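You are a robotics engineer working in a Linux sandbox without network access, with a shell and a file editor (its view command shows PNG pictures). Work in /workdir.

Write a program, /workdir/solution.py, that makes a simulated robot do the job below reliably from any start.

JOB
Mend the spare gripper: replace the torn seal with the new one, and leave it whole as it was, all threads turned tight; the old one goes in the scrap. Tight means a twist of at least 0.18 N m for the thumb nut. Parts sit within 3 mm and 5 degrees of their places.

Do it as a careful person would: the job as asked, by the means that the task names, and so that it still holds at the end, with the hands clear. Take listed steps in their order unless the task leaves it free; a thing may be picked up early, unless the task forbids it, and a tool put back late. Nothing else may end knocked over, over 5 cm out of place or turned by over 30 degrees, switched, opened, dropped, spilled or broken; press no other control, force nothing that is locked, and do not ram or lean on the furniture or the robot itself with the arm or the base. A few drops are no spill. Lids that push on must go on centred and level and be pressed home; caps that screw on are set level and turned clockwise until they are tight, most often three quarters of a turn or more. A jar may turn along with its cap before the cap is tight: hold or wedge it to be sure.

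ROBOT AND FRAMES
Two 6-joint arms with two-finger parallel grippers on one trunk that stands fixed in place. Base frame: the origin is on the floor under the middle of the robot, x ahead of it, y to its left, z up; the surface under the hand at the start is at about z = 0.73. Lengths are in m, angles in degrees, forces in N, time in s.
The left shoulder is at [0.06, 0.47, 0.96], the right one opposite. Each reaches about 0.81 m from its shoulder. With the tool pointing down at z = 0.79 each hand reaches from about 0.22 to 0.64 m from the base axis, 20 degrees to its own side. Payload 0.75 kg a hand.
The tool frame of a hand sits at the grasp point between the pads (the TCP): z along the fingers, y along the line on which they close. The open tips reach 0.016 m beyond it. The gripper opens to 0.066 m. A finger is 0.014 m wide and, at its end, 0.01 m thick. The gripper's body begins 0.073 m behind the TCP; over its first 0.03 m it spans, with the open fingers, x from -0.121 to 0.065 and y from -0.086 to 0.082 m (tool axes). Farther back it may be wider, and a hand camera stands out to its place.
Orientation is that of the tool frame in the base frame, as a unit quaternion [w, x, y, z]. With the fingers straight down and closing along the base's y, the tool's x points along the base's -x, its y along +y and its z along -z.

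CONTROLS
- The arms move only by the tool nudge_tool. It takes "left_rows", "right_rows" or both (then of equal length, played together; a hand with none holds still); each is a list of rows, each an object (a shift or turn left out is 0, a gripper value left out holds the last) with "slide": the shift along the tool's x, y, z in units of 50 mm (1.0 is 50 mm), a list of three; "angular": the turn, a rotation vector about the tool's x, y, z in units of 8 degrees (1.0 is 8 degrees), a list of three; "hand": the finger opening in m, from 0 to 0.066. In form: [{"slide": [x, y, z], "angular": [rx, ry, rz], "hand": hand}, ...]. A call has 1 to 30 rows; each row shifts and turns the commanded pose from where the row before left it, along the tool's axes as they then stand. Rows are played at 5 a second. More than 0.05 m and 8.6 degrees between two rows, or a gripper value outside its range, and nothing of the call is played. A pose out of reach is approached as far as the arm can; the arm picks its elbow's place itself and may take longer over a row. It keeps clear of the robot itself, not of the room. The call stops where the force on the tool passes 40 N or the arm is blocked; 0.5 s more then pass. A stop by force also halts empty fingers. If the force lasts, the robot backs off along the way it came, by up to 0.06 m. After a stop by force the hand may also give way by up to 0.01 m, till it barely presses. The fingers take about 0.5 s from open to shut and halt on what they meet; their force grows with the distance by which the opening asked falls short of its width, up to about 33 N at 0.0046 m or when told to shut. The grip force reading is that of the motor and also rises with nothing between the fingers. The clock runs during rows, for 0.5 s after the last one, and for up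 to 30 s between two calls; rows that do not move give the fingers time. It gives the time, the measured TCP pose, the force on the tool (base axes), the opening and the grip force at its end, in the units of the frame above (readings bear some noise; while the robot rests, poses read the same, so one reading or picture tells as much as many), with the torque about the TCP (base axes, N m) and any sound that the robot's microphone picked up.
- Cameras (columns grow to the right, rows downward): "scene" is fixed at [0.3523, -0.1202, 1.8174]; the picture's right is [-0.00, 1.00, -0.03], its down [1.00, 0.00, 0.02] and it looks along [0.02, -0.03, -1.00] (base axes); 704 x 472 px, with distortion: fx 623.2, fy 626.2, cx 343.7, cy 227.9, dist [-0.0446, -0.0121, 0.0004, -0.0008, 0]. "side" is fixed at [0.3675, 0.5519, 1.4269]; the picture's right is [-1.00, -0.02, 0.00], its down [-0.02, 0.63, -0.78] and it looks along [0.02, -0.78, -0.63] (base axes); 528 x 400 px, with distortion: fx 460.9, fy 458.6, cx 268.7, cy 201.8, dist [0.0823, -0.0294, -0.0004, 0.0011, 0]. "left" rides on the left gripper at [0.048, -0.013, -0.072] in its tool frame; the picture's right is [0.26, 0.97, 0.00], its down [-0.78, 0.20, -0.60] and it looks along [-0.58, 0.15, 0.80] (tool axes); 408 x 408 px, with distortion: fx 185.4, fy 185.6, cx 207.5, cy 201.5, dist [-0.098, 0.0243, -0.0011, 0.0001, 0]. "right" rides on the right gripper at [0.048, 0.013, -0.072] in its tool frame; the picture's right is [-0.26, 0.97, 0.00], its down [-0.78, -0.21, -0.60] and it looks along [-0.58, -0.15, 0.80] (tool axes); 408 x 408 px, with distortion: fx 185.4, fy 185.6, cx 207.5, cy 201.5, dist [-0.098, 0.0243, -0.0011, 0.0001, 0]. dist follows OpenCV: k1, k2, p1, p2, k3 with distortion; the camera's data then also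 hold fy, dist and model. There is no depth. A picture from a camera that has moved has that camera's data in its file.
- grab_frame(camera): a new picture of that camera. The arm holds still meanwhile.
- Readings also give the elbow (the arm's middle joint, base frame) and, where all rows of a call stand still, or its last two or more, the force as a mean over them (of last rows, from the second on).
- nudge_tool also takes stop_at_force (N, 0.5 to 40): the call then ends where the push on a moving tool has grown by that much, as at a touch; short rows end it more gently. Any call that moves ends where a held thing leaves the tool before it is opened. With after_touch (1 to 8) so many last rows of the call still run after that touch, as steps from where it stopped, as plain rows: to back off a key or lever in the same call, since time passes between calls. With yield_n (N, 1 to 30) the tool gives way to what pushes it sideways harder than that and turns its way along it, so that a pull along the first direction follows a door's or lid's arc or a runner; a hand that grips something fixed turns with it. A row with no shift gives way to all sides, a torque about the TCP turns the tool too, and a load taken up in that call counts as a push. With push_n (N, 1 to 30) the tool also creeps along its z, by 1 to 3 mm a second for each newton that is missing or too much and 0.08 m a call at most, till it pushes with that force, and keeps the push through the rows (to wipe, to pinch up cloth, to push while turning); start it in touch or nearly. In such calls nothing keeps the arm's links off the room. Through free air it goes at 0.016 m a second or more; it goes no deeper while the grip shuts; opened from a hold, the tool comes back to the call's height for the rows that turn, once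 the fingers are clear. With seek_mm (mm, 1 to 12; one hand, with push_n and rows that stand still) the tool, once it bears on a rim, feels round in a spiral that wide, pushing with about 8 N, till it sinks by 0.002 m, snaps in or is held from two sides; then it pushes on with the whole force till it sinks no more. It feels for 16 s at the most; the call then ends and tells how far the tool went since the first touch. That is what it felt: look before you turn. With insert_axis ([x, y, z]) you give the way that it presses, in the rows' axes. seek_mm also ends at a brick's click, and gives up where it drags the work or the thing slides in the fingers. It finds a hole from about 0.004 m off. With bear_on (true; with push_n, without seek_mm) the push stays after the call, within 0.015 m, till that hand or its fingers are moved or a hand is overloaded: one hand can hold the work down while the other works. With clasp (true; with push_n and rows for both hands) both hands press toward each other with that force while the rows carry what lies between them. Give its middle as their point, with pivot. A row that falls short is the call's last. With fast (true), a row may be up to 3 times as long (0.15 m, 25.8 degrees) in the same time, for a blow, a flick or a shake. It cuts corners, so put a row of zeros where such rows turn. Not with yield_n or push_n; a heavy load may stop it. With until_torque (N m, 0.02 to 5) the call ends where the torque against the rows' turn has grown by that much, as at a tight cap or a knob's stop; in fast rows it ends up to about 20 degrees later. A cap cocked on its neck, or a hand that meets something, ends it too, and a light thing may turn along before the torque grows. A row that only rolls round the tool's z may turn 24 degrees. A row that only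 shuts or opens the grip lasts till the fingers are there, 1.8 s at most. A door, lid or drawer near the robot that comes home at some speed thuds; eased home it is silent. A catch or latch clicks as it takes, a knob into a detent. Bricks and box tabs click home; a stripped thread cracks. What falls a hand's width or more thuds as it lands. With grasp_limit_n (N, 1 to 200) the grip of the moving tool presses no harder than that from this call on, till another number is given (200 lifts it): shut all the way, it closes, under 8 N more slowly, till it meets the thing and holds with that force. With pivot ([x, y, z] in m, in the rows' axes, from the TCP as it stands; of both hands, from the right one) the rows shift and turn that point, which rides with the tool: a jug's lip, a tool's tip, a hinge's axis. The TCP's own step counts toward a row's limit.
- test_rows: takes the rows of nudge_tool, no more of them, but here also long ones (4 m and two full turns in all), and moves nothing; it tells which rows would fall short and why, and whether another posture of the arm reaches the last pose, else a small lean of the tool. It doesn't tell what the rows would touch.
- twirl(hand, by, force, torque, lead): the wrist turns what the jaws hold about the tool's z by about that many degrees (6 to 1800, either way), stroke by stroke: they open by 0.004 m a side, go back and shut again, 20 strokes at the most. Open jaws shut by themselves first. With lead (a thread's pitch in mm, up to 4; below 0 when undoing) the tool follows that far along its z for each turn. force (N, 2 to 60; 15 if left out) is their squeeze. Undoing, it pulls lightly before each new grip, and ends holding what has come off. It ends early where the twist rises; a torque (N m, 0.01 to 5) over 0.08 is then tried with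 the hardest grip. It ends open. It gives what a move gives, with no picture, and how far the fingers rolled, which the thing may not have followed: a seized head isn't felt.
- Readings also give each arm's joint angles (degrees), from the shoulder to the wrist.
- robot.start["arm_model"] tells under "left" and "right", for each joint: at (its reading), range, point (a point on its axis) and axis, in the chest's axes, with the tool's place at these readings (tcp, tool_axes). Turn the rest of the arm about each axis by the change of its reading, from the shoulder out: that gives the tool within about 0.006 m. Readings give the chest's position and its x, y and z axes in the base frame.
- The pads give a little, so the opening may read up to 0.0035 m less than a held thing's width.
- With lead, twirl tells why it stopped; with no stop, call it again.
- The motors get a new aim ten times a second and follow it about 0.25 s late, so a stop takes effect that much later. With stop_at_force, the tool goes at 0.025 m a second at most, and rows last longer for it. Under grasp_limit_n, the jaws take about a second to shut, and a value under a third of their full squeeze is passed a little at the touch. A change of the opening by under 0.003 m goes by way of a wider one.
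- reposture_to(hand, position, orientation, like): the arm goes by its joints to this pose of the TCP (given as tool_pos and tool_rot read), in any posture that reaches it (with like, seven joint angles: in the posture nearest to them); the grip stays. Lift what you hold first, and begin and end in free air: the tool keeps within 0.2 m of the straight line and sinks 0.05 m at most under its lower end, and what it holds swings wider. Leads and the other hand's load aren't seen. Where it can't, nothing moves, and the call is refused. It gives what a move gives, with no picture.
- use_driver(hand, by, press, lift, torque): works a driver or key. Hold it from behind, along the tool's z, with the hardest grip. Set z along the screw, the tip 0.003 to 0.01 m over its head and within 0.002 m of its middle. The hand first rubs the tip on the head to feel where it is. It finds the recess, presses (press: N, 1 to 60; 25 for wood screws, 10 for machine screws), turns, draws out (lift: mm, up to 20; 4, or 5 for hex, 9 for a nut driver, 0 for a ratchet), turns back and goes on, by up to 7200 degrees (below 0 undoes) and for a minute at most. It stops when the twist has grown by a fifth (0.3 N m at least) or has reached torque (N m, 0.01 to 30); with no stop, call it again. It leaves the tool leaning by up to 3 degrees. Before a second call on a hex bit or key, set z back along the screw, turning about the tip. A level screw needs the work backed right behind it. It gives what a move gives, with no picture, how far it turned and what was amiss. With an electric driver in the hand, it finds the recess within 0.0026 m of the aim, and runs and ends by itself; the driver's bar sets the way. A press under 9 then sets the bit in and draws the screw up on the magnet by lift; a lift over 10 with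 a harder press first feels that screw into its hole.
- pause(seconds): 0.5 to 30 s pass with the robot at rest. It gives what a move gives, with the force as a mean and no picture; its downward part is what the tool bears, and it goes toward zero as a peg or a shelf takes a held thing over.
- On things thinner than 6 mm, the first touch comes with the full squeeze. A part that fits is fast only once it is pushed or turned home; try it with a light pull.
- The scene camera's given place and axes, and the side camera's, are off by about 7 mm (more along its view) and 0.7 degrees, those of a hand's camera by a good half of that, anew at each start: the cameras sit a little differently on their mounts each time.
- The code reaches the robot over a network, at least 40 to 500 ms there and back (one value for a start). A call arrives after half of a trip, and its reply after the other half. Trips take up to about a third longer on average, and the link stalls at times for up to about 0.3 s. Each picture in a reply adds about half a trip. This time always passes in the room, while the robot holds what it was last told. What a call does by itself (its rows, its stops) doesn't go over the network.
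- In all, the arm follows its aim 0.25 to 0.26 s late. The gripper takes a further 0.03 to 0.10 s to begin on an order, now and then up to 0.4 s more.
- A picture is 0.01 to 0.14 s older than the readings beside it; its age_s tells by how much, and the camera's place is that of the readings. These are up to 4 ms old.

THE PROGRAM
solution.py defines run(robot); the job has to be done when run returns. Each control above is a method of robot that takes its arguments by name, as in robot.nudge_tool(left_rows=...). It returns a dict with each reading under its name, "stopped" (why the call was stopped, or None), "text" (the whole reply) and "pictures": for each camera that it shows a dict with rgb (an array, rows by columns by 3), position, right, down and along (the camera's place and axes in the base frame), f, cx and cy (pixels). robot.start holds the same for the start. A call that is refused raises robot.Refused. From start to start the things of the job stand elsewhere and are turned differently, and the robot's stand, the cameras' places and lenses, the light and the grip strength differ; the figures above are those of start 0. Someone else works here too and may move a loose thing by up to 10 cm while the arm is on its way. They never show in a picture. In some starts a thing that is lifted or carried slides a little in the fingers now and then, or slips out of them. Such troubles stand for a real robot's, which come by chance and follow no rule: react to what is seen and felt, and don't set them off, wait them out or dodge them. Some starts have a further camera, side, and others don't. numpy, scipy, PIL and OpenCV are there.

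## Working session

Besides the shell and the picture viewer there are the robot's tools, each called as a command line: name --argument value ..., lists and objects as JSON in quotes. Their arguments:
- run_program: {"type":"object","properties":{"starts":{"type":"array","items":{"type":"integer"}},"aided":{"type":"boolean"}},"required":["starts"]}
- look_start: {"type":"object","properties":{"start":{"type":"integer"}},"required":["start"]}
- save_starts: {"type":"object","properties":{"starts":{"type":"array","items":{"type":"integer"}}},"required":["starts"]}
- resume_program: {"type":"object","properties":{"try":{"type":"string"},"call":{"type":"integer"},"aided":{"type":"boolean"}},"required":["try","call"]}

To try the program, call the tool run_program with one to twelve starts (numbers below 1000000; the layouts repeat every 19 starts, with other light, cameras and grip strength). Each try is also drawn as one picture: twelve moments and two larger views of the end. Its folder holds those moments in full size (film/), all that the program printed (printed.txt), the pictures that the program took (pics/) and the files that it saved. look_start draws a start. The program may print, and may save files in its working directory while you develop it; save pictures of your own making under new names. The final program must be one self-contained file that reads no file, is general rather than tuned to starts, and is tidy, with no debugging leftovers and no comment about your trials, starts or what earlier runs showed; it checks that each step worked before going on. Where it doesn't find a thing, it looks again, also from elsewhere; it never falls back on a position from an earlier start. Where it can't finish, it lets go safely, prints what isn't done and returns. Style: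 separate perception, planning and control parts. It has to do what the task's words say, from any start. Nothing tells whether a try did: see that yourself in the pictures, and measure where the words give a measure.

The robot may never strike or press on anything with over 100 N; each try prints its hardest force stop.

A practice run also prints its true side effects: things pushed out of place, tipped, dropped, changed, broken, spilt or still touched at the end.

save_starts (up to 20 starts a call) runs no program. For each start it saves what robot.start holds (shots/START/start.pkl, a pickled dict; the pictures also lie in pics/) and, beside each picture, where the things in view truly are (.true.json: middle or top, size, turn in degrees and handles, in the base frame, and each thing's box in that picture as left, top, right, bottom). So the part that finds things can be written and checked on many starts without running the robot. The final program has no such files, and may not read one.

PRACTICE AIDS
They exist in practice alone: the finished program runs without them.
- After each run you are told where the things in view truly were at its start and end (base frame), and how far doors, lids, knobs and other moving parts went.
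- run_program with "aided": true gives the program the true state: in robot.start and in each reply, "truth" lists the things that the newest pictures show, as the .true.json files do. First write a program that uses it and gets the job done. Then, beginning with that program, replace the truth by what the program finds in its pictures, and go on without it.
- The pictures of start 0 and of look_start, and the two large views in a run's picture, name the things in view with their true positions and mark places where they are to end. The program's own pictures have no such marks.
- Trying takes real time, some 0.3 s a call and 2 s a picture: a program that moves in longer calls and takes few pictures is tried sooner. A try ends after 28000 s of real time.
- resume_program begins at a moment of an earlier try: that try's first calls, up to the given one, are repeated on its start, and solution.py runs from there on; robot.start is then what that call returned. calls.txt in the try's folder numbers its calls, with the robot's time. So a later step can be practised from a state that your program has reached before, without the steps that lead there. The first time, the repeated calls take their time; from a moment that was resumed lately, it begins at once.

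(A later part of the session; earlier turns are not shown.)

```bash
cd /workdir; cat src/d_calibration.py src/d_world.py src/d_zeyes.py
```

```text
# ----------------------------------------------------------------------------
# Perception: where the hands truly are
# ----------------------------------------------------------------------------

class Calibration:
    """Kalman filter over each arm's joint offsets and local error, and the place of the spare gripper."""

    BLOCK = {"left": 0, "right": 12}
    STAND = slice(24, 28)
    LOCAL = spread(1.0, 0.22)
    JITTER = spread(0.35, 0.06)

    def __init__(self, linkages, angles):
        self.linkages = linkages
        self.state = np.zeros(28)
        self.covariance = np.eye(28)
        self.anchor = {}
        for side, first in self.BLOCK.items():
            lever = linkages[side].jacobian(angles[side])[:3]
            information = np.eye(6) / (2.5 * DEG) ** 2 + lever.T @ lever / (10 * MM) ** 2
            self.covariance[first:first + 6, first:first + 6] = np.linalg.inv(information)
            self.covariance[first + 6:first + 12, first + 6:first + 12] = self.LOCAL
            self.anchor[side] = linkages[side].tool(angles[side])

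    def place_stand(self, T):
        self.state[self.STAND] = *T[:3, 3], yaw_of(T)
        self.covariance[self.STAND, :] = self.covariance[:, self.STAND] = 0
        self.covariance[self.STAND, self.STAND] = np.diag([0.05, 0.05, 0.005, 10 * DEG]) ** 2

    def stand(self, state=None):
        x, y, z, yaw = (self.state if state is None else state)[self.STAND]
        return upright((x, y, z), yaw)

    def offsets(self, side):
        return self.state[self.BLOCK[side]:][:6]

    def _local(self, side, read, state):
        """The local error, which fades with the distance from where it was seen."""
        away = gap(self.anchor[side], read)
        keep = np.exp(-np.linalg.norm(away[:3]) / 0.25 - np.linalg.norm(away[3:]) / (150 * DEG))
        return keep, keep * state[self.BLOCK[side] + 6:][:6]

    def true_tool(self, side, q, state=None):
        state = self.state if state is None else state
        linkage = self.linkages[side]
        T = linkage.tool(q + state[self.BLOCK[side]:][:6])
        _, local = self._local(side, linkage.tool(q), state)
        return pose(T[:3, 3] + local[:3], rot(local[3:]) @ T[:3, :3])

    def angles_for(self, side, T):
        """The angles that the motors read when the tool truly is at T."""
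        linkage, offsets = self.linkages[side], self.offsets(side)
        _, local = self._local(side, linkage.tool(linkage.angles(T) - offsets), self.state)
        return linkage.angles(pose(T[:3, 3] - local[:3], rot(-local[3:]) @ T[:3, :3])) - offsets

    def move_anchor(self, side, q):
        read = self.linkages[side].tool(q)
        keep, local = self._local(side, read, self.state)
        part = slice(self.BLOCK[side] + 6, self.BLOCK[side] + 12)
        self.state[part] = local
        self.covariance[part, :] *= keep
        self.covariance[:, part] *= keep
        self.covariance[part, part] += (1 - keep ** 2) * self.LOCAL
        self.anchor[side] = read

    def _linearise(self, side, q, mount, state):
        def seen(values):
            return inv(self.true_tool(side, q, values) @ mount) @ self.stand(values)
        T = seen(state)
        slope = np.zeros((6, 28))
        for k in [*range(self.BLOCK[side], self.BLOCK[side] + 12), *range(24, 28)]:
            slope[:, k] = gap(T, seen(state + 1e-4 * np.eye(28)[k])) / 1e-4
        carry = adjoint(inv(mount @ T))
        return T, slope, carry @ self.JITTER @ carry.T

    def expect(self, side, q, mount):
        """The spare gripper's expected pose in a hand camera's frame, and its covariance."""
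        self.move_anchor(side, q)
        T, slope, jitter = self._linearise(side, q, mount, self.state)
        return T, slope @ self.covariance @ slope.T + jitter

    def update(self, side, q, mount, fit):
        self.move_anchor(side, q)
        state = self.state.copy()
        noise = np.linalg.inv(fit.information + np.linalg.inv(spread(200, 60)))
        for _ in range(3):
            T, slope, jitter = self._linearise(side, q, mount, state)
            gain = self.covariance @ slope.T @ np.linalg.inv(slope @ self.covariance @ slope.T + jitter + noise)
            state = self.state + gain @ (gap(T, fit.T) + slope @ (state - self.state))
        self.state = state
        self.covariance -= gain @ slope @ self.covariance
        self.covariance = (self.covariance + self.covariance.T) / 2


# ----------------------------------------------------------------------------
# Perception: what lies where on the bench
# ----------------------------------------------------------------------------

CELL = TopView.CELL
MAP_LOW, MAP_HIGH = np.array([0.1, -0.8]), np.array([0.8, 0.8])
MAP_SHAPE = tuple(np.ceil((MAP_HIGH - MAP_LOW) / CELL - 1e-6).astype(int))


def cells(points):
    """Rows and columns of the bench's map under the points."""
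    index = np.round((points[..., :2] - MAP_LOW) / CELL).astype(int)
    return np.clip(index[..., 0], 0, MAP_SHAPE[0] - 1), np.clip(index[..., 1], 0, MAP_SHAPE[1] - 1)


def map_pixels(points):
    return ((points[:, :2] - MAP_LOW) / CELL)[:, ::-1]


def paint(image, pixels, value, margin):
    """Fills the hull of the pixels, grown by the margin."""
    angles = np.arange(8) * np.pi / 4
    grown = np.clip(pixels, -3000, 3000)[:, None] + margin / CELL * np.c_[np.cos(angles), np.sin(angles)]
    cv2.fillConvexPoly(image, cv2.convexHull(np.round(16 * grown.reshape(-1, 2)).astype(np.int32)), value, shift=4)


def covers(corners, point):
    """Whether a convex piece, seen from above, covers a point."""
    return cv2.pointPolygonTest(cv2.convexHull(np.float32(corners[:, :2])), tuple(point[:2]), False) >= 0


class Thing:
    """A loose thing or a part of the spare gripper. `loose` is its pose in the spare gripper's frame, if it is
    known to lie off its seat."""

    def __init__(self, name, kind, seat=None, seated=False):
        self.name, self.kind, self.seat = name, kind, seat
        self.seated = self.fast = seated
        self.turned = NUT_THREAD * (kind is NUT)
        self.loose = self.last_seen = self.spot = None
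        self.tried = []


class Bench:
    """The spare gripper, the loose things and the bare table between them."""

    def __init__(self, calibration):
        self.calibration = calibration
        ends = (1, -1)
        self.fingers = [Thing("finger", FINGER, upright((0, end * POST_Y, PLATE_TOP + MM), (end < 0) * np.pi), True)
                        for end in ends]
        self.nuts = [Thing("thumb nut", NUT, shift(0, end * STUD_Y, PLATE_TOP), True) for end in ends]
        self.plate = Thing("cover plate", PLATE, shift(z=BODY_TOP + SEAL_THICK), True)
        self.torn = Thing("torn seal", TORN_SEAL, shift(z=BODY_TOP), True)
        self.seal = Thing("new seal", NEW_SEAL, shift(z=BODY_TOP))
        self.tray = Thing("scrap tray", TRAY)
        self.things = [*self.fingers, *self.nuts, self.plate, self.torn, self.seal, self.tray]
        self.block = None
        self.seen, self.plain, self.bare, self.inland = np.zeros((4, *MAP_SHAPE), bool)
        self.strange = np.zeros(MAP_SHAPE, np.float32)

    @property
    def stand(self):
        return self.calibration.stand()

    @property
    def level(self):
        return self.stand[2, 3]

    def seat_of(self, thing):
        """Where a part sits on the spare gripper; a nut that is not screwed down sits on the stud's tip."""
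        return shift(z=NUT_TRAVEL * (thing.kind is NUT and not thing.fast)) @ thing.seat

    def where(self, thing):
        """A thing's pose in the base frame, or None if it is not known."""
        T = self.seat_of(thing) if thing.seated else thing.loose
        return None if T is None else self.stand @ T

    def note(self, thing, T):
        """Takes in where a thing was seen."""
        thing.seated = thing.seat is not None and self.sits(thing, T)
        T = shift(z=self.level - T[2, 3]) @ T if thing is self.tray else T
        thing.loose, thing.last_seen = None if thing.seated else inv(self.stand) @ T, T[:3, 3]
        thing.fast &= thing.seated
        if thing is self.seal and tilt_of(T) < 3 * DEG and abs(T[2, 3] - self.level - BLOCK_HIGH) < 6 * MM:
            self.block = upright((*thing.loose[:2, 3], 0), yaw_of(thing.loose))

    def lose(self, thing, near):
        thing.seated = thing.fast = False
        thing.loose, thing.last_seen, thing.turned = None, near, 0.0

    def sits(self, thing, T):
        """Whether a part at this pose is on its seat."""
        off, kind = inv(self.stand @ self.seat_of(thing)) @ T, thing.kind
        miss = min(np.linalg.norm(apply(off @ alike, kind.hull) - kind.hull, axis=1).max() for alike in kind.alike)
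        return miss < (5 if kind.slab else 8) * MM

    def ground(self, point, without):
        """The level of whatever lies next under a point."""
        tray = [] if self.tray.loose is None else [apply(self.where(self.tray), TRAY_BOTTOM)]
        return max([self.level] + [corners[:, 2].max() for corners in self.solids(without) + tray
                                   if corners[:, 2].max() < point[2] and covers(corners, point)])

    def height_of(self, thing):
        """How far a thing's lowest point is over the table."""
        return apply(self.where(thing), thing.kind.hull)[:, 2].min() - self.level

    def in_tray(self, thing):
        """The share of a thing's corners that lie within the tray's walls."""
        corners = apply(inv(self.where(self.tray)) @ self.where(thing), thing.kind.hull)
        return np.mean(np.all(np.abs(corners[:, :2]) < TRAY.hull.max(0)[:2] + 2 * MM, 1))

    def assembly(self, without=None):
        """The shape of the spare gripper as it is now."""
        shape = Shape().include(STAND)
        for thing in self.things:
            if thing.seated and thing is not without:
                shape.include(thing.kind.shape, self.seat_of(thing))
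        return shape.done()

    def solids(self, without=None):
        """The corners, in the base frame, of each convex piece of what is known to stand on the table."""
        placed = [(self.stand, STAND.corners), (None if self.block is None else self.stand @ self.block, BLOCK)]
        placed += [(self.where(thing), thing.kind.body) for thing in self.things if thing is not without]
        return [apply(T, corners) for T, body in placed if T is not None for corners in body]

    def outlines(self):
        return [*self.solids(), apply(self.where(self.tray), TRAY.hull)]

    def add_view(self, top):
        """Notes where a picture shows the bare table, and where it shows something that is not known."""
        light, colour = top.lab[..., 0], np.hypot(top.lab[..., 1], top.lab[..., 2])
        steep = np.sqrt(np.sum(top.dx ** 2 + top.dy ** 2, 2))
        near = top.valid & (top.grain < 4.5 * MM)
        known = np.zeros(MAP_SHAPE, np.uint8)
        for corners in self.outlines():
            paint(known, top.project(apply(inv(top.camera), corners)), 1, 12 * MM)
        robot = cv2.dilate(cv2.morphologyEx(np.uint8(light < 36), cv2.MORPH_OPEN, disc(3)), disc(5))
        plain = cv2.erode(np.uint8(near & (light > 40) & (colour < 9) & (steep < 1.6)), disc(2))
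        _, labels, stats, _ = cv2.connectedComponentsWithStats(cv2.morphologyEx(plain, cv2.MORPH_OPEN, disc(7)))
        wide = stats[:, cv2.CC_STAT_AREA] * CELL ** 2 > 0.09 ** 2
        self.plain |= cv2.dilate(np.uint8(wide[labels] & (labels > 0)), disc(2)) > 0
        self.seen |= cv2.erode(np.uint8(near), disc(3)).astype(bool) & (known == 0) & (robot == 0)
        labels = cv2.connectedComponents(np.uint8(self.plain | (known > 0)))[1]
        self.bare |= self.plain & (labels == np.bincount(labels[self.plain], minlength=1).argmax())

    def chart(self, tops):
        """Maps the table. Right beside the known things it is taken to be bare, though they hide or shade it."""
        for top in tops:
            self.add_view(top)
        self.strange = self.strange_heights()
        inland, beside = np.zeros((2, *MAP_SHAPE), np.uint8)
        if self.bare.any():
            paint(inland, np.argwhere(self.bare)[::7, ::-1], 1, 0)
        for corners in self.outlines():
            paint(beside, map_pixels(corners), 1, 35 * MM)
        self.inland = cv2.erode(inland, disc(15 * MM / CELL)) > 0
        self.bare |= self.inland & (beside > 0) & (self.strange == 0)

    def shun(self, point):
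        """Nothing is to be put down near this point any more."""
        near = np.zeros(MAP_SHAPE, np.uint8)
        paint(near, map_pixels(point[None]), 1, 20 * MM)
        self.bare &= near == 0

    def strange_heights(self):
        """Heights for whatever else covers the table, taken to rise steeply from where the bare table ends."""
        strange = cv2.morphologyEx(np.uint8(self.seen & ~self.bare), cv2.MORPH_OPEN, disc(8))
        strange = cv2.morphologyEx(strange, cv2.MORPH_CLOSE, disc(25)) & ~self.bare
        depth = cv2.distanceTransform(cv2.dilate(strange, disc(3)), cv2.DIST_L2, 5)
        large = cv2.morphologyEx(strange, cv2.MORPH_OPEN, np.ones((35, 35), np.uint8))
        run = np.cumsum(large, 0, np.float32)
        behind = run - np.maximum.accumulate(np.where(large, 0, run), 0)
        return np.minimum(2.2 * CELL * np.maximum(depth, behind), 0.28)


# ----------------------------------------------------------------------------
# Perception: reading the hands' pictures
# ----------------------------------------------------------------------------

class View:
    """A hand camera's picture, with the arm's angles and the jaws that stand in its way."""

    def __init__(self, arm, data):
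        self.arm, self.picture = arm, Picture(data)
        self.q = arm.linkage.angles(self.picture.reported @ inv(arm.given_mount))
        self.jaws = jaws_shape(arm.width)

    @property
    def camera(self):
        return self.arm.calibration.true_tool(self.arm.side, self.q) @ self.arm.mount

    def top(self, level, low=MAP_LOW, high=MAP_HIGH):
        return TopView(self.picture, self.camera, level, low, high)

    def hand(self, with_load=True):
        """What of the hand and its load is in the way, for fit_shape."""
        tool, held = inv(self.arm.mount), self.arm.held
        return [(self.jaws, tool, 1.5 * MM)] + ([(held.thing.kind.shape, tool @ held.T, 2 * MM)] if held and with_load else [])


def refit(picture, shape, T, covariance, blockers, rounds=2):
    """Fits a shape in rounds of shrinking doubt."""
    fit = None
    for k in range(rounds):
        fit = fit_shape(picture, shape, T, covariance / 3 ** k, blockers)
        if fit is None:
            return None
        T = fit.T
    return fit


def about(point, covariance):
    """A pose covariance whose turns are about a point."""
    return adjoint(shift(*point)) @ covariance @ adjoint(shift(*point)).T


def fit_mount(arm, views):
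    """Where the hand's camera truly sits, from the outline of the jaws in its pictures."""
    given = inv(arm.given_mount)
    covariance = adjoint(arm.given_mount) @ spread((3, 3, 6), 0.3) @ adjoint(arm.given_mount).T
    twists = []
    for view in views:
        rough = [fit_shape(view.picture, view.jaws, shift(*offset) @ given, covariance / 2)
                 for offset in lattice(mm(-3.5, 3.5), mm(-3.5, 3.5), mm(-14, -7, 0, 7, 14))]
        fit = max((polish(view.picture, view.jaws, fit.T, given, np.linalg.inv(covariance), ()) for fit in rough),
                  key=lambda fit: fit.score)
        if fit.match > 0.8:
            twists.append(gap(given, fit.T))
    return inv(given @ step(np.mean(twists, 0))) if twists else arm.given_mount


def tiles_round(centre, radius, level, half=40 * MM):
    steps = np.arange(-np.ceil(radius / half / 2 - 0.5), radius / half / 2 + 0.5) * 2 * half
    return [((centre[0] + x, centre[1] + y, level), half) for x in steps for y in steps
            if np.hypot(x, y) < radius + half and MAP_LOW[0] + 0.05 < centre[0] + x < MAP_HIGH[0]]


def coloured_tiles(top, tiles, colour, height, reach):
    """The tiles near which the picture has the colour, for something that high over them."""
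    pixels = np.argwhere(colour(top.lab) & top.valid)[::3, ::-1]
    kept = []
    for centre, half in tiles:
        middle = apply(inv(top.camera), np.add(centre, (0, 0, height)))
        size = (half + reach) * top.K[0, 0] / max(middle[2], 0.02)
        if np.sum(np.abs(pixels - top.project(middle)).max(1) < size) > 6:
            kept.append((centre, half))
    return kept


def distinct(poses, middle, count):
    """The first few poses that differ from each other."""
    kept = []
    for T in poses:
        if len(kept) < count and all(np.linalg.norm(apply(T, middle) - apply(other, middle)) > 12 * MM or
                                     np.abs(np.abs(np.diag(T.T @ other)[:3]) - 1).max() > 0.05 or
                                     T[:3, 2] @ other[:3, 2] < 0 for other in kept):
            kept.append(T)
    return kept


class Eyes:
    """Keeps the bench and the arms' calibration up to date from the hands' pictures."""

    GOOD, FEWEST = 0.6, 18

    def __init__(self, bench):
        self.bench, self.calibration = bench, bench.calibration
        self.found_stand = False

    def sight_stand(self, view, without=None):
        """Takes the spare gripper as a landmark, if the picture shows it well."""
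        arm, shape = view.arm, self.bench.assembly(without)
        if not arm.sightings:
            fit = self.sweep_for_stand(view, shape)
        else:
            T, covariance = self.calibration.expect(arm.side, view.q, arm.mount)
            fit = refit(view.picture, shape, T, covariance, view.hand(), 1 + (arm.sightings < 4))
        if fit is None or fit.match < self.GOOD or fit.count < (70 if arm.sightings else 200):
            return False
        if not self.found_stand:
            T = view.camera @ fit.T
            self.calibration.place_stand(upright((*T[:2, 3], TABLE), yaw_of(T)))
            self.found_stand = True
        self.calibration.update(arm.side, view.q, arm.mount, fit)
        arm.sightings += 1
        return True

    def sweep_for_stand(self, view, shape):
        if self.found_stand:
            tiles = tiles_round(self.bench.stand[:2, 3], 0.08, TABLE)
            yaws = yaw_of(self.bench.stand) + np.arange(-12, 13, 6) * DEG
        else:
            tiles, yaws = tiles_round(view.camera[:2, 3], 0.36, TABLE), np.arange(-90, 90, 6) * DEG
        top = view.top(TABLE)
        tiles = coloured_tiles(top, tiles, is_brass if self.bench.nuts[0].seated else is_pale, PLATE_TOP, STUD_Y)
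        poses = sweep(top, shape, [turn(z=yaw) for yaw in yaws], tiles, 3 * MM)
        covariance = about((0, 0, PLATE_TOP), spread((7, 7, 12), 4))
        fits = [refit(view.picture, shape, inv(view.camera) @ T, covariance, view.hand())
                for T in distinct(poses, (0, 0, 0), 4)]
        return max(filter(None, fits), key=lambda fit: fit.score, default=None)

    def blockers(self, view, thing):
        stand = inv(view.camera) @ self.bench.stand
        others = [(other.kind.shape, stand @ other.loose, -1 * MM) for other in self.bench.things
                  if other is not thing and other.loose is not None and other.kind is not TRAY]
        return [*view.hand(), (self.bench.assembly(thing), stand, -1 * MM), *others]

    def shows(self, view, thing):
        """Whether enough of a thing would be in sight to tell that it is where it is thought to be."""
        T = inv(view.camera) @ self.bench.where(thing)
        return Outline(view.picture, thing.kind.shape, T, self.blockers(view, thing)).weight.sum() > 1.2 * self.FEWEST

    def believable(self, view, kind, fit, blockers, fewest):
        """Whether enough of a thing's edges were found, and its colour lies between them."""
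        if fit is None or fit.match < self.GOOD or fit.count < fewest:
            return False
        seen = apply(fit.T, kind.skin)
        seen = seen[view.picture.inside(view.picture.project(seen))]
        for shape, place, margin in blockers:
            seen = seen[~shape.hides(inv(place)[:3, 3], apply(inv(place), seen), margin)]
        return len(seen) > 1 and kind.colour(view.picture.sample(view.picture.lab, view.picture.project(seen))).mean() > 0.5

    def best_of(self, view, thing, poses, covariance, fewest):
        """The thing's pose, fitted from whichever of the poses the picture bears out best, or None."""
        blockers, kind = self.blockers(view, thing), thing.kind
        fits = [refit(view.picture, kind.shape, inv(view.camera) @ T, about(kind.middle, covariance), blockers)
                for T in poses]
        twins = [self.bench.where(other) for other in self.bench.things if other.kind is kind and other is not thing]
        fits = [fit for fit in fits if self.believable(view, kind, fit, blockers, fewest) and not any(
            T is not None and np.linalg.norm(apply(view.camera @ fit.T, kind.middle) - apply(T, kind.middle)) < 18 * MM
            for T in twins)]
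        if not fits:
            return None
        T = tidied(kind, view.camera @ max(fits, key=lambda fit: fit.score).T)
        return T if kind.slab else self.rested(view, thing, T)

    def rested(self, view, thing, T):
        """A small thing's bearing is seen better than its distance: moves it along the sight on to what it lies on."""
        bench, kind = self.bench, thing.kind
        sight, lowest = apply(T, kind.middle) - view.camera[:3, 3], apply(T, kind.hull)[:, 2].min()
        doubt = (25 if kind is NUT else 10) * MM

        def at(level):
            return shift(*sight * (level - lowest) / sight[2]) @ T if abs(level - lowest) < doubt else T

        moved = at((bench.stand @ bench.seat_of(thing))[2, 3])
        if bench.sits(thing, moved):
            return moved
        moved = T
        for _ in range(2):
            moved = at(bench.ground((*apply(moved, kind.middle)[:2], lowest + doubt / 2), thing))
        return moved

    def locate(self, view, thing, doubt=4):
        """The pose of a thing that lies within a few millimetres of where it is thought to be, or None."""
        return self.best_of(view, thing, [self.bench.where(thing)], spread(doubt, (1.5, 1.5, doubt)), self.FEWEST)

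    def verify(self, view, thing):
        """Notes where exactly a thing lies; false if the view shows that it is not about where it was."""
        if self.bench.height_of(thing) > BODY_UNDER:
            self.sight_stand(view)
        if thing.fast:
            return True
        T = self.locate(view, thing)
        if T is not None:
            self.bench.note(thing, T)
        elif self.shows(view, thing):
            self.bench.lose(thing, self.bench.where(thing)[:3, 3])
            return False
        return True

    def search(self, view, thing, centre, radius, leaning=False):
        """The pose of a thing that lies anywhere within the radius, on the table or on the spare gripper, or None."""
        bench, kind = self.bench, thing.kind
        reach = radius + 0.22
        top = view.top(bench.level, np.maximum(centre[:2] - reach, MAP_LOW - 0.1), centre[:2] + reach)
        tiles = tiles_round(centre, radius, bench.level + (7 * MM if kind is NEW_SEAL else 0))
        if thing.last_seen is not None and kind is not TRAY:
            heights = [POST_TOP] if kind.slab else [PLATE_TOP]
            tiles += [(apply(bench.stand, (0, y, z)), 36 * MM) for y in (-40 * MM, 40 * MM) for z in heights]
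        tiles = coloured_tiles(top, tiles, kind.colour, 10 * MM, 10 * MM)
        poses = [] if thing.seat is None else [bench.stand @ bench.seat_of(thing)]
        for rest in kind.rests + (kind.leans if leaning else []):
            poses += distinct(sweep(top, kind.shape, kind.turned(rest), tiles, 3 * MM), kind.middle,
                              4 if rest is kind.rests[0] else 2)
        return self.best_of(view, thing, poses, spread((4, 4, 7), 8 if leaning else (2, 2, 4)),
                            min(0.2 * len(kind.shape.point), 70))

    def check_hold(self, view):
        """Finds how the held thing sits between the jaws."""
        arm, hold = view.arm, view.arm.held
        kind = hold.thing.kind
        for covariance in (spread((1.5, 1.5, 3), 1.5), spread((4, 4, 6), 7)):
            fit = refit(view.picture, kind.shape, inv(arm.mount) @ hold.T, covariance, view.hand(False), 1)
            if fit and fit.match > self.GOOD:
                T = arm.mount @ fit.T
                straight = kind is NUT and T[:3, 2] @ hold.T[:3, 2] > np.cos(5 * DEG)
                hold.T = pose(T[:3, 3], hold.T[:3, :3]) if straight else T
                return True
        return False


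def tidied(kind, T):
    """The pose set upright if it nearly is. A nut may also lie flat or on its rim, and has its x level."""
    R, axis = T[:3, :3], T[:3, 2]
    if kind is NUT:
        plumb, level = abs(axis[2]) > np.cos(24 * DEG), abs(axis[2]) < np.sin(16 * DEG)
        axis = unit(axis * (not plumb, not plumb, not level))
        across = np.array([1.0, 0, 0]) if plumb else unit(np.cross((0, 0, 1), axis))
        R = np.c_[across, np.cross(axis, across), axis]
    elif tilt_of(T) < (2 if kind.slab else 14) * DEG or kind is TRAY:
        R = rot((0, 0, yaw_of(T)))
    return pose(apply(T, kind.middle) - R @ kind.middle, R)
```

```bash
cd /workdir; cat src/e_kinematics.py; sed -n 1,260p src/f_planning.py
```

```text
# ----------------------------------------------------------------------------
# Planning: the arms' geometry
# ----------------------------------------------------------------------------

def about_y(angle):
    c, s = np.cos(angle), np.sin(angle)
    return np.array([[c, 0, s], [0, 1, 0], [-s, 0, c]])


def about_z(angle):
    c, s = np.cos(angle), np.sin(angle)
    return np.array([[c, -s, 0], [s, c, 0], [0, 0, 1]])


class Linkage:
    """An arm's six angles: waist, shoulder (from upright), elbow, forearm roll, wrist bend and wrist roll."""

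    def __init__(self, model, chest):
        points, tcp = apply(chest, model["point"]), apply(chest, model["tcp"])
        self.shoulder = points[1]
        self.upper, self.fore, self.hand = np.linalg.norm(np.diff([*points[[1, 3, 5]], tcp], axis=0), axis=1)
        axes = Rotation.from_matrix(chest[:3, :3] @ np.array(model["tool_axes"]).T).as_matrix()
        joints = [0, 1, 3, 4, 5, 6]
        zero = self.angles(pose(tcp, axes)) - np.array(model["at"])[joints] * DEG
        self.limits = np.array(model["range"])[joints] * DEG + (zero * [0, 1, 1, 0, 1, 0])[:, None]

    def chain(self, q):
        """The tool's pose, and a point on and the direction of each joint's axis."""
        waist = about_z(q[0])
        upper, fore = waist @ about_y(q[1]), waist @ about_y(q[1] + q[2])
        rolled = fore @ about_z(q[3])
        tool = rolled @ about_y(q[4]) @ about_z(q[5])
        elbow = self.shoulder + self.upper * upper[:, 2]
        wrist = elbow + self.fore * fore[:, 2]
        points = np.array([self.shoulder, self.shoulder, elbow, wrist, wrist, wrist])
        axes = np.array([waist[:, 2], waist[:, 1], waist[:, 1], fore[:, 2], rolled[:, 1], tool[:, 2]])
        return pose(wrist + self.hand * tool[:, 2], tool), points, axes

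    def tool(self, q):
        return self.chain(q)[0]

    def jacobian(self, q, point=None):
        T, points, axes = self.chain(q)
        return np.r_[np.cross(axes, (T[:3, 3] if point is None else point) - points).T, axes.T]

    def angles(self, T):
        """The elbow-up angles for a pose of the tool; the arm is stretched out if that lies too far."""
        x, y, z = T[:3, 3] - self.hand * T[:3, 2] - self.shoulder
        waist, out = np.arctan2(y, x), np.hypot(x, y)
        cosine = (out * out + z * z - self.upper ** 2 - self.fore ** 2) / (2 * self.upper * self.fore)
        elbow = np.arccos(np.clip(cosine, -1, 1))
        shoulder = np.arctan2(out, z) - np.arctan2(self.fore * np.sin(elbow), self.upper + self.fore * np.cos(elbow))
        R = (about_z(waist) @ about_y(shoulder + elbow)).T @ T[:3, :3]
        return np.array([waist, shoulder, elbow, np.arctan2(R[1, 2], R[0, 2]),
                         np.arccos(np.clip(R[2, 2], -1, 1)), np.arctan2(R[2, 1], -R[2, 0])])

    def room(self, q):
        """The least angle by which a posture keeps from a joint's stop, a stretched elbow or a straight wrist."""
        stops = np.minimum(q - self.limits[:, 0], self.limits[:, 1] - q).min()
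        return min(stops, q[2] - 14 * DEG, q[4] - 14 * DEG, 110 * DEG - abs(q[3]))


def lean_and_yaw(T):
    """Splits a tool's turn into a yaw about the upright and a lean from pointing straight down."""
    axis = np.cross((0, 0, -1), T[:3, 2])
    lean = unit(axis) * np.arctan2(np.linalg.norm(axis), -T[2, 2])
    return lean, yaw_of(turn(*-lean) @ T @ inv(FLIP))


def trace(start, end, angles_for, pace):
    """Poses a row apart on the straight line to the end, rolling the way that the wrist allows."""
    (lean0, yaw0), (lean1, yaw1) = lean_and_yaw(start), lean_and_yaw(end)
    joints = angles_for(end) - angles_for(start)
    spin = joints[0] - joints[5] + wrap(yaw1 - yaw0 - joints[0] + joints[5])
    line = end[:3, 3] - start[:3, 3]
    count = max(np.linalg.norm(line) / pace, np.hypot(spin, 1.5 * np.linalg.norm(lean1 - lean0)) / (7.8 * DEG))
    return [pose(start[:3, 3] + part * line, rot(lean0 + part * (lean1 - lean0)) @ about_z(yaw0 + part * spin)) @ FLIP
            for part in np.linspace(0, 1, int(np.ceil(count + 1e-9)) + 1)[1:]]


def eased(path):
    """The path smoothed so that it starts and ends gently."""
    padded = np.r_[path[:1], path, path[-1:], path[-1:]]
    return (padded[:-2] + padded[1:-1] + padded[2:]) / 3


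# ----------------------------------------------------------------------------
# Planning: grasps, places and routes that keep clear of everything
# ----------------------------------------------------------------------------

SIDE = 0.62                                              # the arms keep within this far of the robot's middle
PLATFORM = box(0.2, 0.8, 0, 0.885, (-0.007, 0))
BOUNDS = [PLATFORM, *(box(1, 0.2, 0, 2, (0, side * (SIDE + 0.2))) for side in (1, -1))]
WRIST = np.concatenate([
    lattice(mm(*range(-45, 41, 12)), mm(*range(-88, 89, 11)), mm(-69)),
    lattice(mm(*range(-125, -45, 11)), mm(*range(-30, 31, 12)), mm(-69)),
    lattice(mm(46, 58, 70), mm(*range(-30, 31, 12)), mm(-62)),
    lattice(mm(-125, 70), mm(-30, -10, 10, 30), mm(-85, -105, -125)),
    lattice(mm(-45, -15, 15, 40), mm(-88, 88), mm(-85, -105)),
    lattice(mm(-45, 0, 45), mm(-45, 0, 45), mm(-140, -170, -200, -230))])


@lru_cache(64)
def hand_points(opening):
    """Points all over the hand, in the tool's frame."""
    jaws = []
    for z in np.arange(16, -70, -7):
        low, high, thick = (np.interp(-z, [-16, 15, 33, 60], values)
                            for values in ([-7, -13, -19, -28], [8, 14.5, 18, 22], [10, 15, 24, 36]))
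        across = opening / 2 + np.linspace(0, thick, 3) * MM
        jaws.append(lattice(np.linspace(low, high, 3) * MM, np.r_[across, -across], [z * MM]))
    return np.concatenate([*jaws, WRIST])


def thing_points(kind):
    """Points all over the box round a thing, in its own frame."""
    low, high = kind.hull.min(0), kind.hull.max(0)
    return lattice(*(np.linspace(a, b, 2 + int((b - a) / (11 * MM))) for a, b in zip(low, high)))


def loaded_points(arm, opening):
    """Points all over a hand and what it holds, in the tool's frame."""
    load = [apply(arm.held.T, thing_points(arm.held.thing.kind))] if arm.held else []
    return np.concatenate([hand_points(opening), *load])


class Terrain:
    """How high everything on the bench reaches over each cell of the map, with a margin all round."""

    def __init__(self, bench, without=None, margin=3.5 * MM):
        self.level = bench.level
        low, raised = np.zeros((2, *MAP_SHAPE), np.float32)
        if bench.tray.loose is not None:
            paint(low, map_pixels(apply(bench.where(bench.tray), TRAY_BOTTOM)), TRAY_FLOOR, 0)
        for corners in sorted([*BOUNDS, *bench.solids(without)], key=lambda corners: corners[:, 2].max()):
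            paint(raised if corners[:, 2].min() > self.level + BODY_UNDER - MM else low, map_pixels(corners),
                  corners[:, 2].max() - self.level + 0.75 * margin, margin)
        self.floor, self.roof = np.maximum(bench.strange, low), BODY_UNDER - margin
        self.height = np.maximum(self.floor, raised)
        self.empty, self.airy = (cv2.distanceTransform(np.uint8(free), cv2.DIST_L2, 5) * CELL
                                 for free in (bench.bare & (self.height == 0), self.height < 70 * MM))

    def clearance(self, T, points):
        points = apply(T, points)
        return (points[:, 2] - self.level - self.height[cells(points)]).min()

    def room(self, T, points):
        """Like clearance, but the points may also lie under the spare gripper's body."""
        points = apply(T, points)
        z, where = points[:, 2] - self.level, cells(points)
        return np.maximum(z - self.height[where], np.minimum(z - self.floor[where], self.roof - z)).min()

    def grounded(self, kind, T):
        """The pose let down or raised on to the table or the tray's floor, if it is near that."""
        floor = self.level + min(self.floor[cells(apply(T, kind.middle))], TRAY_FLOOR)
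        height = apply(T, kind.hull)[:, 2].min() - floor
        return shift(z=-height) @ T if height < 5 * MM else T


class Grasp:
    """A pose of the tool in a thing's frame. It may be taken `spare` less deep; `ready` ones suit the seat."""

    def __init__(self, centre, closing, approach, lean, depth, spare, width, cost, ready):
        approach = rot(np.array(closing) * lean * DEG) @ approach
        self.T = pose(centre + (depth - TIP_REACH) * approach, np.c_[np.cross(closing, approach), closing, approach])
        self.spare, self.width, self.cost, self.ready = spare, width, cost, ready
        self.opening, self.release = min(OPEN, width + 20 * MM), min(OPEN, width + 10 * MM)


DOWN = (0, 0, -1)
LEANS = (0, 12, 20, 28, 35, 42, 50, 58, 66, 78, 90, 102, 114, 122, 130, 138, 145, 152, 166, 180)


def lean_cost(lean):
    """Askew grasps cost more, and most of all those that cannot stand a thing upright or tip an upturned one over."""
    return 0.08 * (lean > 0) + 0.001 * min(lean, 50) + 0.15 * (50 < lean < 130 or lean > 145)


def slab_grasps(kind):
    width, thick = np.ptp(kind.hull, axis=0)[[0, 2]]
    return [Grasp(mm(0, along, 0), (side, 0, 0), DOWN, lean, depth, depth + thick - 5 * MM, width,
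                  0.004 * abs(along) + 0.005 * abs(lean) - 8 * depth, abs(along) <= 20 and abs(lean) <= 20)
            for along in (0, 10, -10, 20, -20, 35, -35, 50, -50, 64, -64) for lean in range(-50, 51, 10)
            for depth in (mm(3.5) if kind is PLATE else mm(3.5, 9)) for side in (1, -1)]


def nut_grasps():
    """By the rim or, on one that lies on its side, by the two faces."""
    rim = [Grasp(mm(0, 0, 10), (side, 0, 0), DOWN, -side * lean, 8 * MM, 9 * MM, 24.5 * MM, lean_cost(lean), lean == 0)
           for lean in LEANS for side in (1, -1) if lean or side > 0]
    return rim + [Grasp(mm(0, 0, 8), (0, 0, side), (0, -1, 0), 0, 8 * MM, 6 * MM, NUT_HIGH, 0.45, False)
                  for side in (1, -1)]


def finger_grasps():
    """By the blade or the socket, across the finger's width or its thickness."""
    grasps = []
    for side in (1, -1):
        wide, thin = (side, 0, 0), (0, side, 0)
        for lean in [way * lean for lean in LEANS for way in (1, -1) if lean or way > 0]:
            best = mm(0, -3, 42), wide, 8, 19.5, 0.25 * (side > 0 and lean == 0), lean == 0
            for centre, closing, depth, width, cost, ready in (
                    best, (mm(0, -6, 62), wide, 6, 19.5, 0.3, False), (mm(0, -4, 44), thin, 5, 16, 0.4, False),
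                    (mm(0, 0, 18), wide, 5, 25.5, 0.3, False), (mm(0, 0, 18), thin, 5, 24, 0.3, False)):
                grasps.append(Grasp(centre, closing, DOWN, lean, depth * MM, 6.5 * MM, width * MM,
                                    cost + lean_cost(abs(lean)), ready))
    return grasps


GRASPS = {kind: sorted(grasps, key=lambda grasp: grasp.cost) for kind, grasps in [
    (NUT, nut_grasps()), (FINGER, finger_grasps()),
    *((kind, slab_grasps(kind)) for kind in (PLATE, NEW_SEAL, TORN_SEAL))]}


class Hold:
    """How a hand holds a thing, or is going to: T is the thing's pose in the tool's frame."""

    def __init__(self, thing, grasp, T):
        self.thing, self.grasp, self.T = thing, grasp, T


class Plan:
    """Which arm takes the thing from its place with the tool where, and at which pose it lets it go."""

    def __init__(self, arm, hold, place, tool, goal, cost):
        self.arm, self.hold, self.place, self.tool, self.goal, self.cost = arm, hold, place, tool, goal, cost
        self.final = False


def backed(T, distance):
    return T @ shift(z=-distance)


def hover_height(hold):
    """How far back from a grasp the finger tips are clear of the thing."""
    return min(TIP_REACH - apply(hold.T, hold.thing.kind.hull)[:, 2].min() + 30 * MM, 70 * MM)


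def strain(arm, T):
    """A cost for how near a pose comes to the arm's limits; infinite beyond them."""
    room = arm.linkage.room(arm.linkage.angles(T) - arm.calibration.offsets(arm.side))
    return np.inf if room < 3 * DEG else 0.12 * max(0.0, 1 - room / (20 * DEG))


def forearm_clear(arm, T, terrain):
    elbow, wrist = arm.linkage.chain(arm.linkage.angles(T))[1][2:4]
    girth = mm(0, 0, -45) + lattice(mm(-35, 0, 35), mm(-35, 0, 35), [0])
    return terrain.clearance(np.eye(4), (np.linspace(elbow, wrist, 14)[:, None] + girth).reshape(-1, 3)) > 0


def roll_of(arm, T):
    return arm.linkage.angles(T)[5]


def points_down(T):
    """Whether a pose of the tool is steep enough to work with."""
    return T[2, 2] < -np.cos(56 * DEG) and abs(T[2, 1]) < np.sin(40 * DEG)


def grasps_for(kind, rest):
    """The grasps with which a thing can be laid down in that rest."""
    return [grasp for grasp in GRASPS[kind] if points_down(rest @ grasp.T)]


def ready_grasps(kind, bound=np.inf):
    return [grasp for grasp in GRASPS[kind] if grasp.ready and grasp.cost <= bound]


def feasible_grasps(arm, thing, place, terrain, grasps):
    """Those of the grasps that this arm can make on a thing at this place, as (cost, tool pose, hold)."""
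    for grasp in grasps:
        for alike in thing.kind.alike if thing.kind is NUT else [np.eye(4)]:
            T = place @ alike @ grasp.T
            if not points_down(T):
                continue
            points = hand_points(grasp.opening)
            short = max(0.0, 0.5 * MM - terrain.room(T, points)) / -T[2, 2]
            if short > grasp.spare:
                continue
            cost = grasp.cost + max(strain(arm, T), strain(arm, backed(T, 45 * MM)))
            if cost == np.inf:
                continue
            T = backed(T, short)
            hold = Hold(thing, grasp, inv(T) @ place @ alike)
            if (all(terrain.room(backed(T, back), points) > 0 for back in mm(0, 15, 30)) and
                    terrain.clearance(backed(T, hover_height(hold)), points) > 0 and forearm_clear(arm, T, terrain)):
                repeats = sum(np.linalg.norm(gap(T, other)[3:]) < 25 * DEG for other in thing.tried)
                yield cost + 16 * short + 0.15 * repeats, T, hold


def askew(hold, goal):
    """Where the hand would have to lean too far on to its back, a small thing is let go tilted and drops into place."""
    kind, T = hold.thing.kind, goal @ inv(hold.T)
    angle = min(np.arcsin(T[2, 0]) - 27 * DEG, 0 if kind.slab else (20 if kind is NUT and goal[2, 2] > 0.9 else 12) * DEG)
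    if angle <= 0:
        return goal
    tilted = T @ turn(y=-angle) @ hold.T
    move = apply(goal, kind.middle) - apply(tilted, kind.middle)
    return shift(*move[:2], apply(goal, kind.hull)[:, 2].min() - apply(tilted, kind.hull)[:, 2].min()) @ tilted


def best_goal(arm, hold, start, goals, terrain, bound=np.inf):
    """The cheapest of the goals (cost, pose) at which the hand can let the thing go, and its cost."""
    best, back, roll = None, inv(hold.T), roll_of(arm, start)
    points = hand_points(hold.grasp.release)
    for cost, goal in goals:
        if cost >= bound:
            break
        if not points_down(goal @ back):
            continue
        goal = askew(hold, goal)
        T = goal @ back
        cost += strain(arm, T) + 0.04 * abs(roll_of(arm, T) - roll)
        if cost < bound and strain(arm, backed(T, 45 * MM)) < np.inf:
            short = max(0.0, -terrain.clearance(T, points))
            T, cost = shift(z=short) @ T, cost + 6 * short + 60 * max(short - 4.5 * MM, 0)
            if (short < 9 * MM and cost < bound and terrain.clearance(backed(T, 30 * MM), points) > 0 and
                    forearm_clear(arm, T, terrain)):
                best, bound = shift(z=short) @ goal, cost
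    return best, bound


def plan_transfer(arm, thing, place, goals, terrain, grasps):
    """The cheapest pair of a grasp and a goal, or None."""
    plan = None
    for cost, T, hold in feasible_grasps(arm, thing, place, terrain, grasps) if goals else ():
        bound = plan.cost if plan else np.inf
        if hold.grasp.cost + goals[0][0] + 0.05 >= bound:
            break
        cost += 0.02 * abs(roll_of(arm, T) - arm.q[5])
        goal, rest = best_goal(arm, hold, T, goals, terrain, bound - cost)
        if goal is not None and cost + rest < bound:
            plan = Plan(arm, hold, place, T, goal, cost + rest)
    return plan


def seat_goals(bench, thing):
    return [(0.0, bench.stand @ bench.seat_of(thing) @ alike) for alike in thing.kind.alike]


def tray_goals(bench):
    """Poses for a seal in the tray: flat in its middle if the hand has room there."""
    goals = [(0.01 * abs(x) + 0.003 * abs(y) + 0.02 * abs(tilt),
              bench.where(bench.tray) @ shift(x * MM, y * MM, TRAY_FLOOR) @ TORN_SEAL.resting((0, tilt)) @ alike)
```

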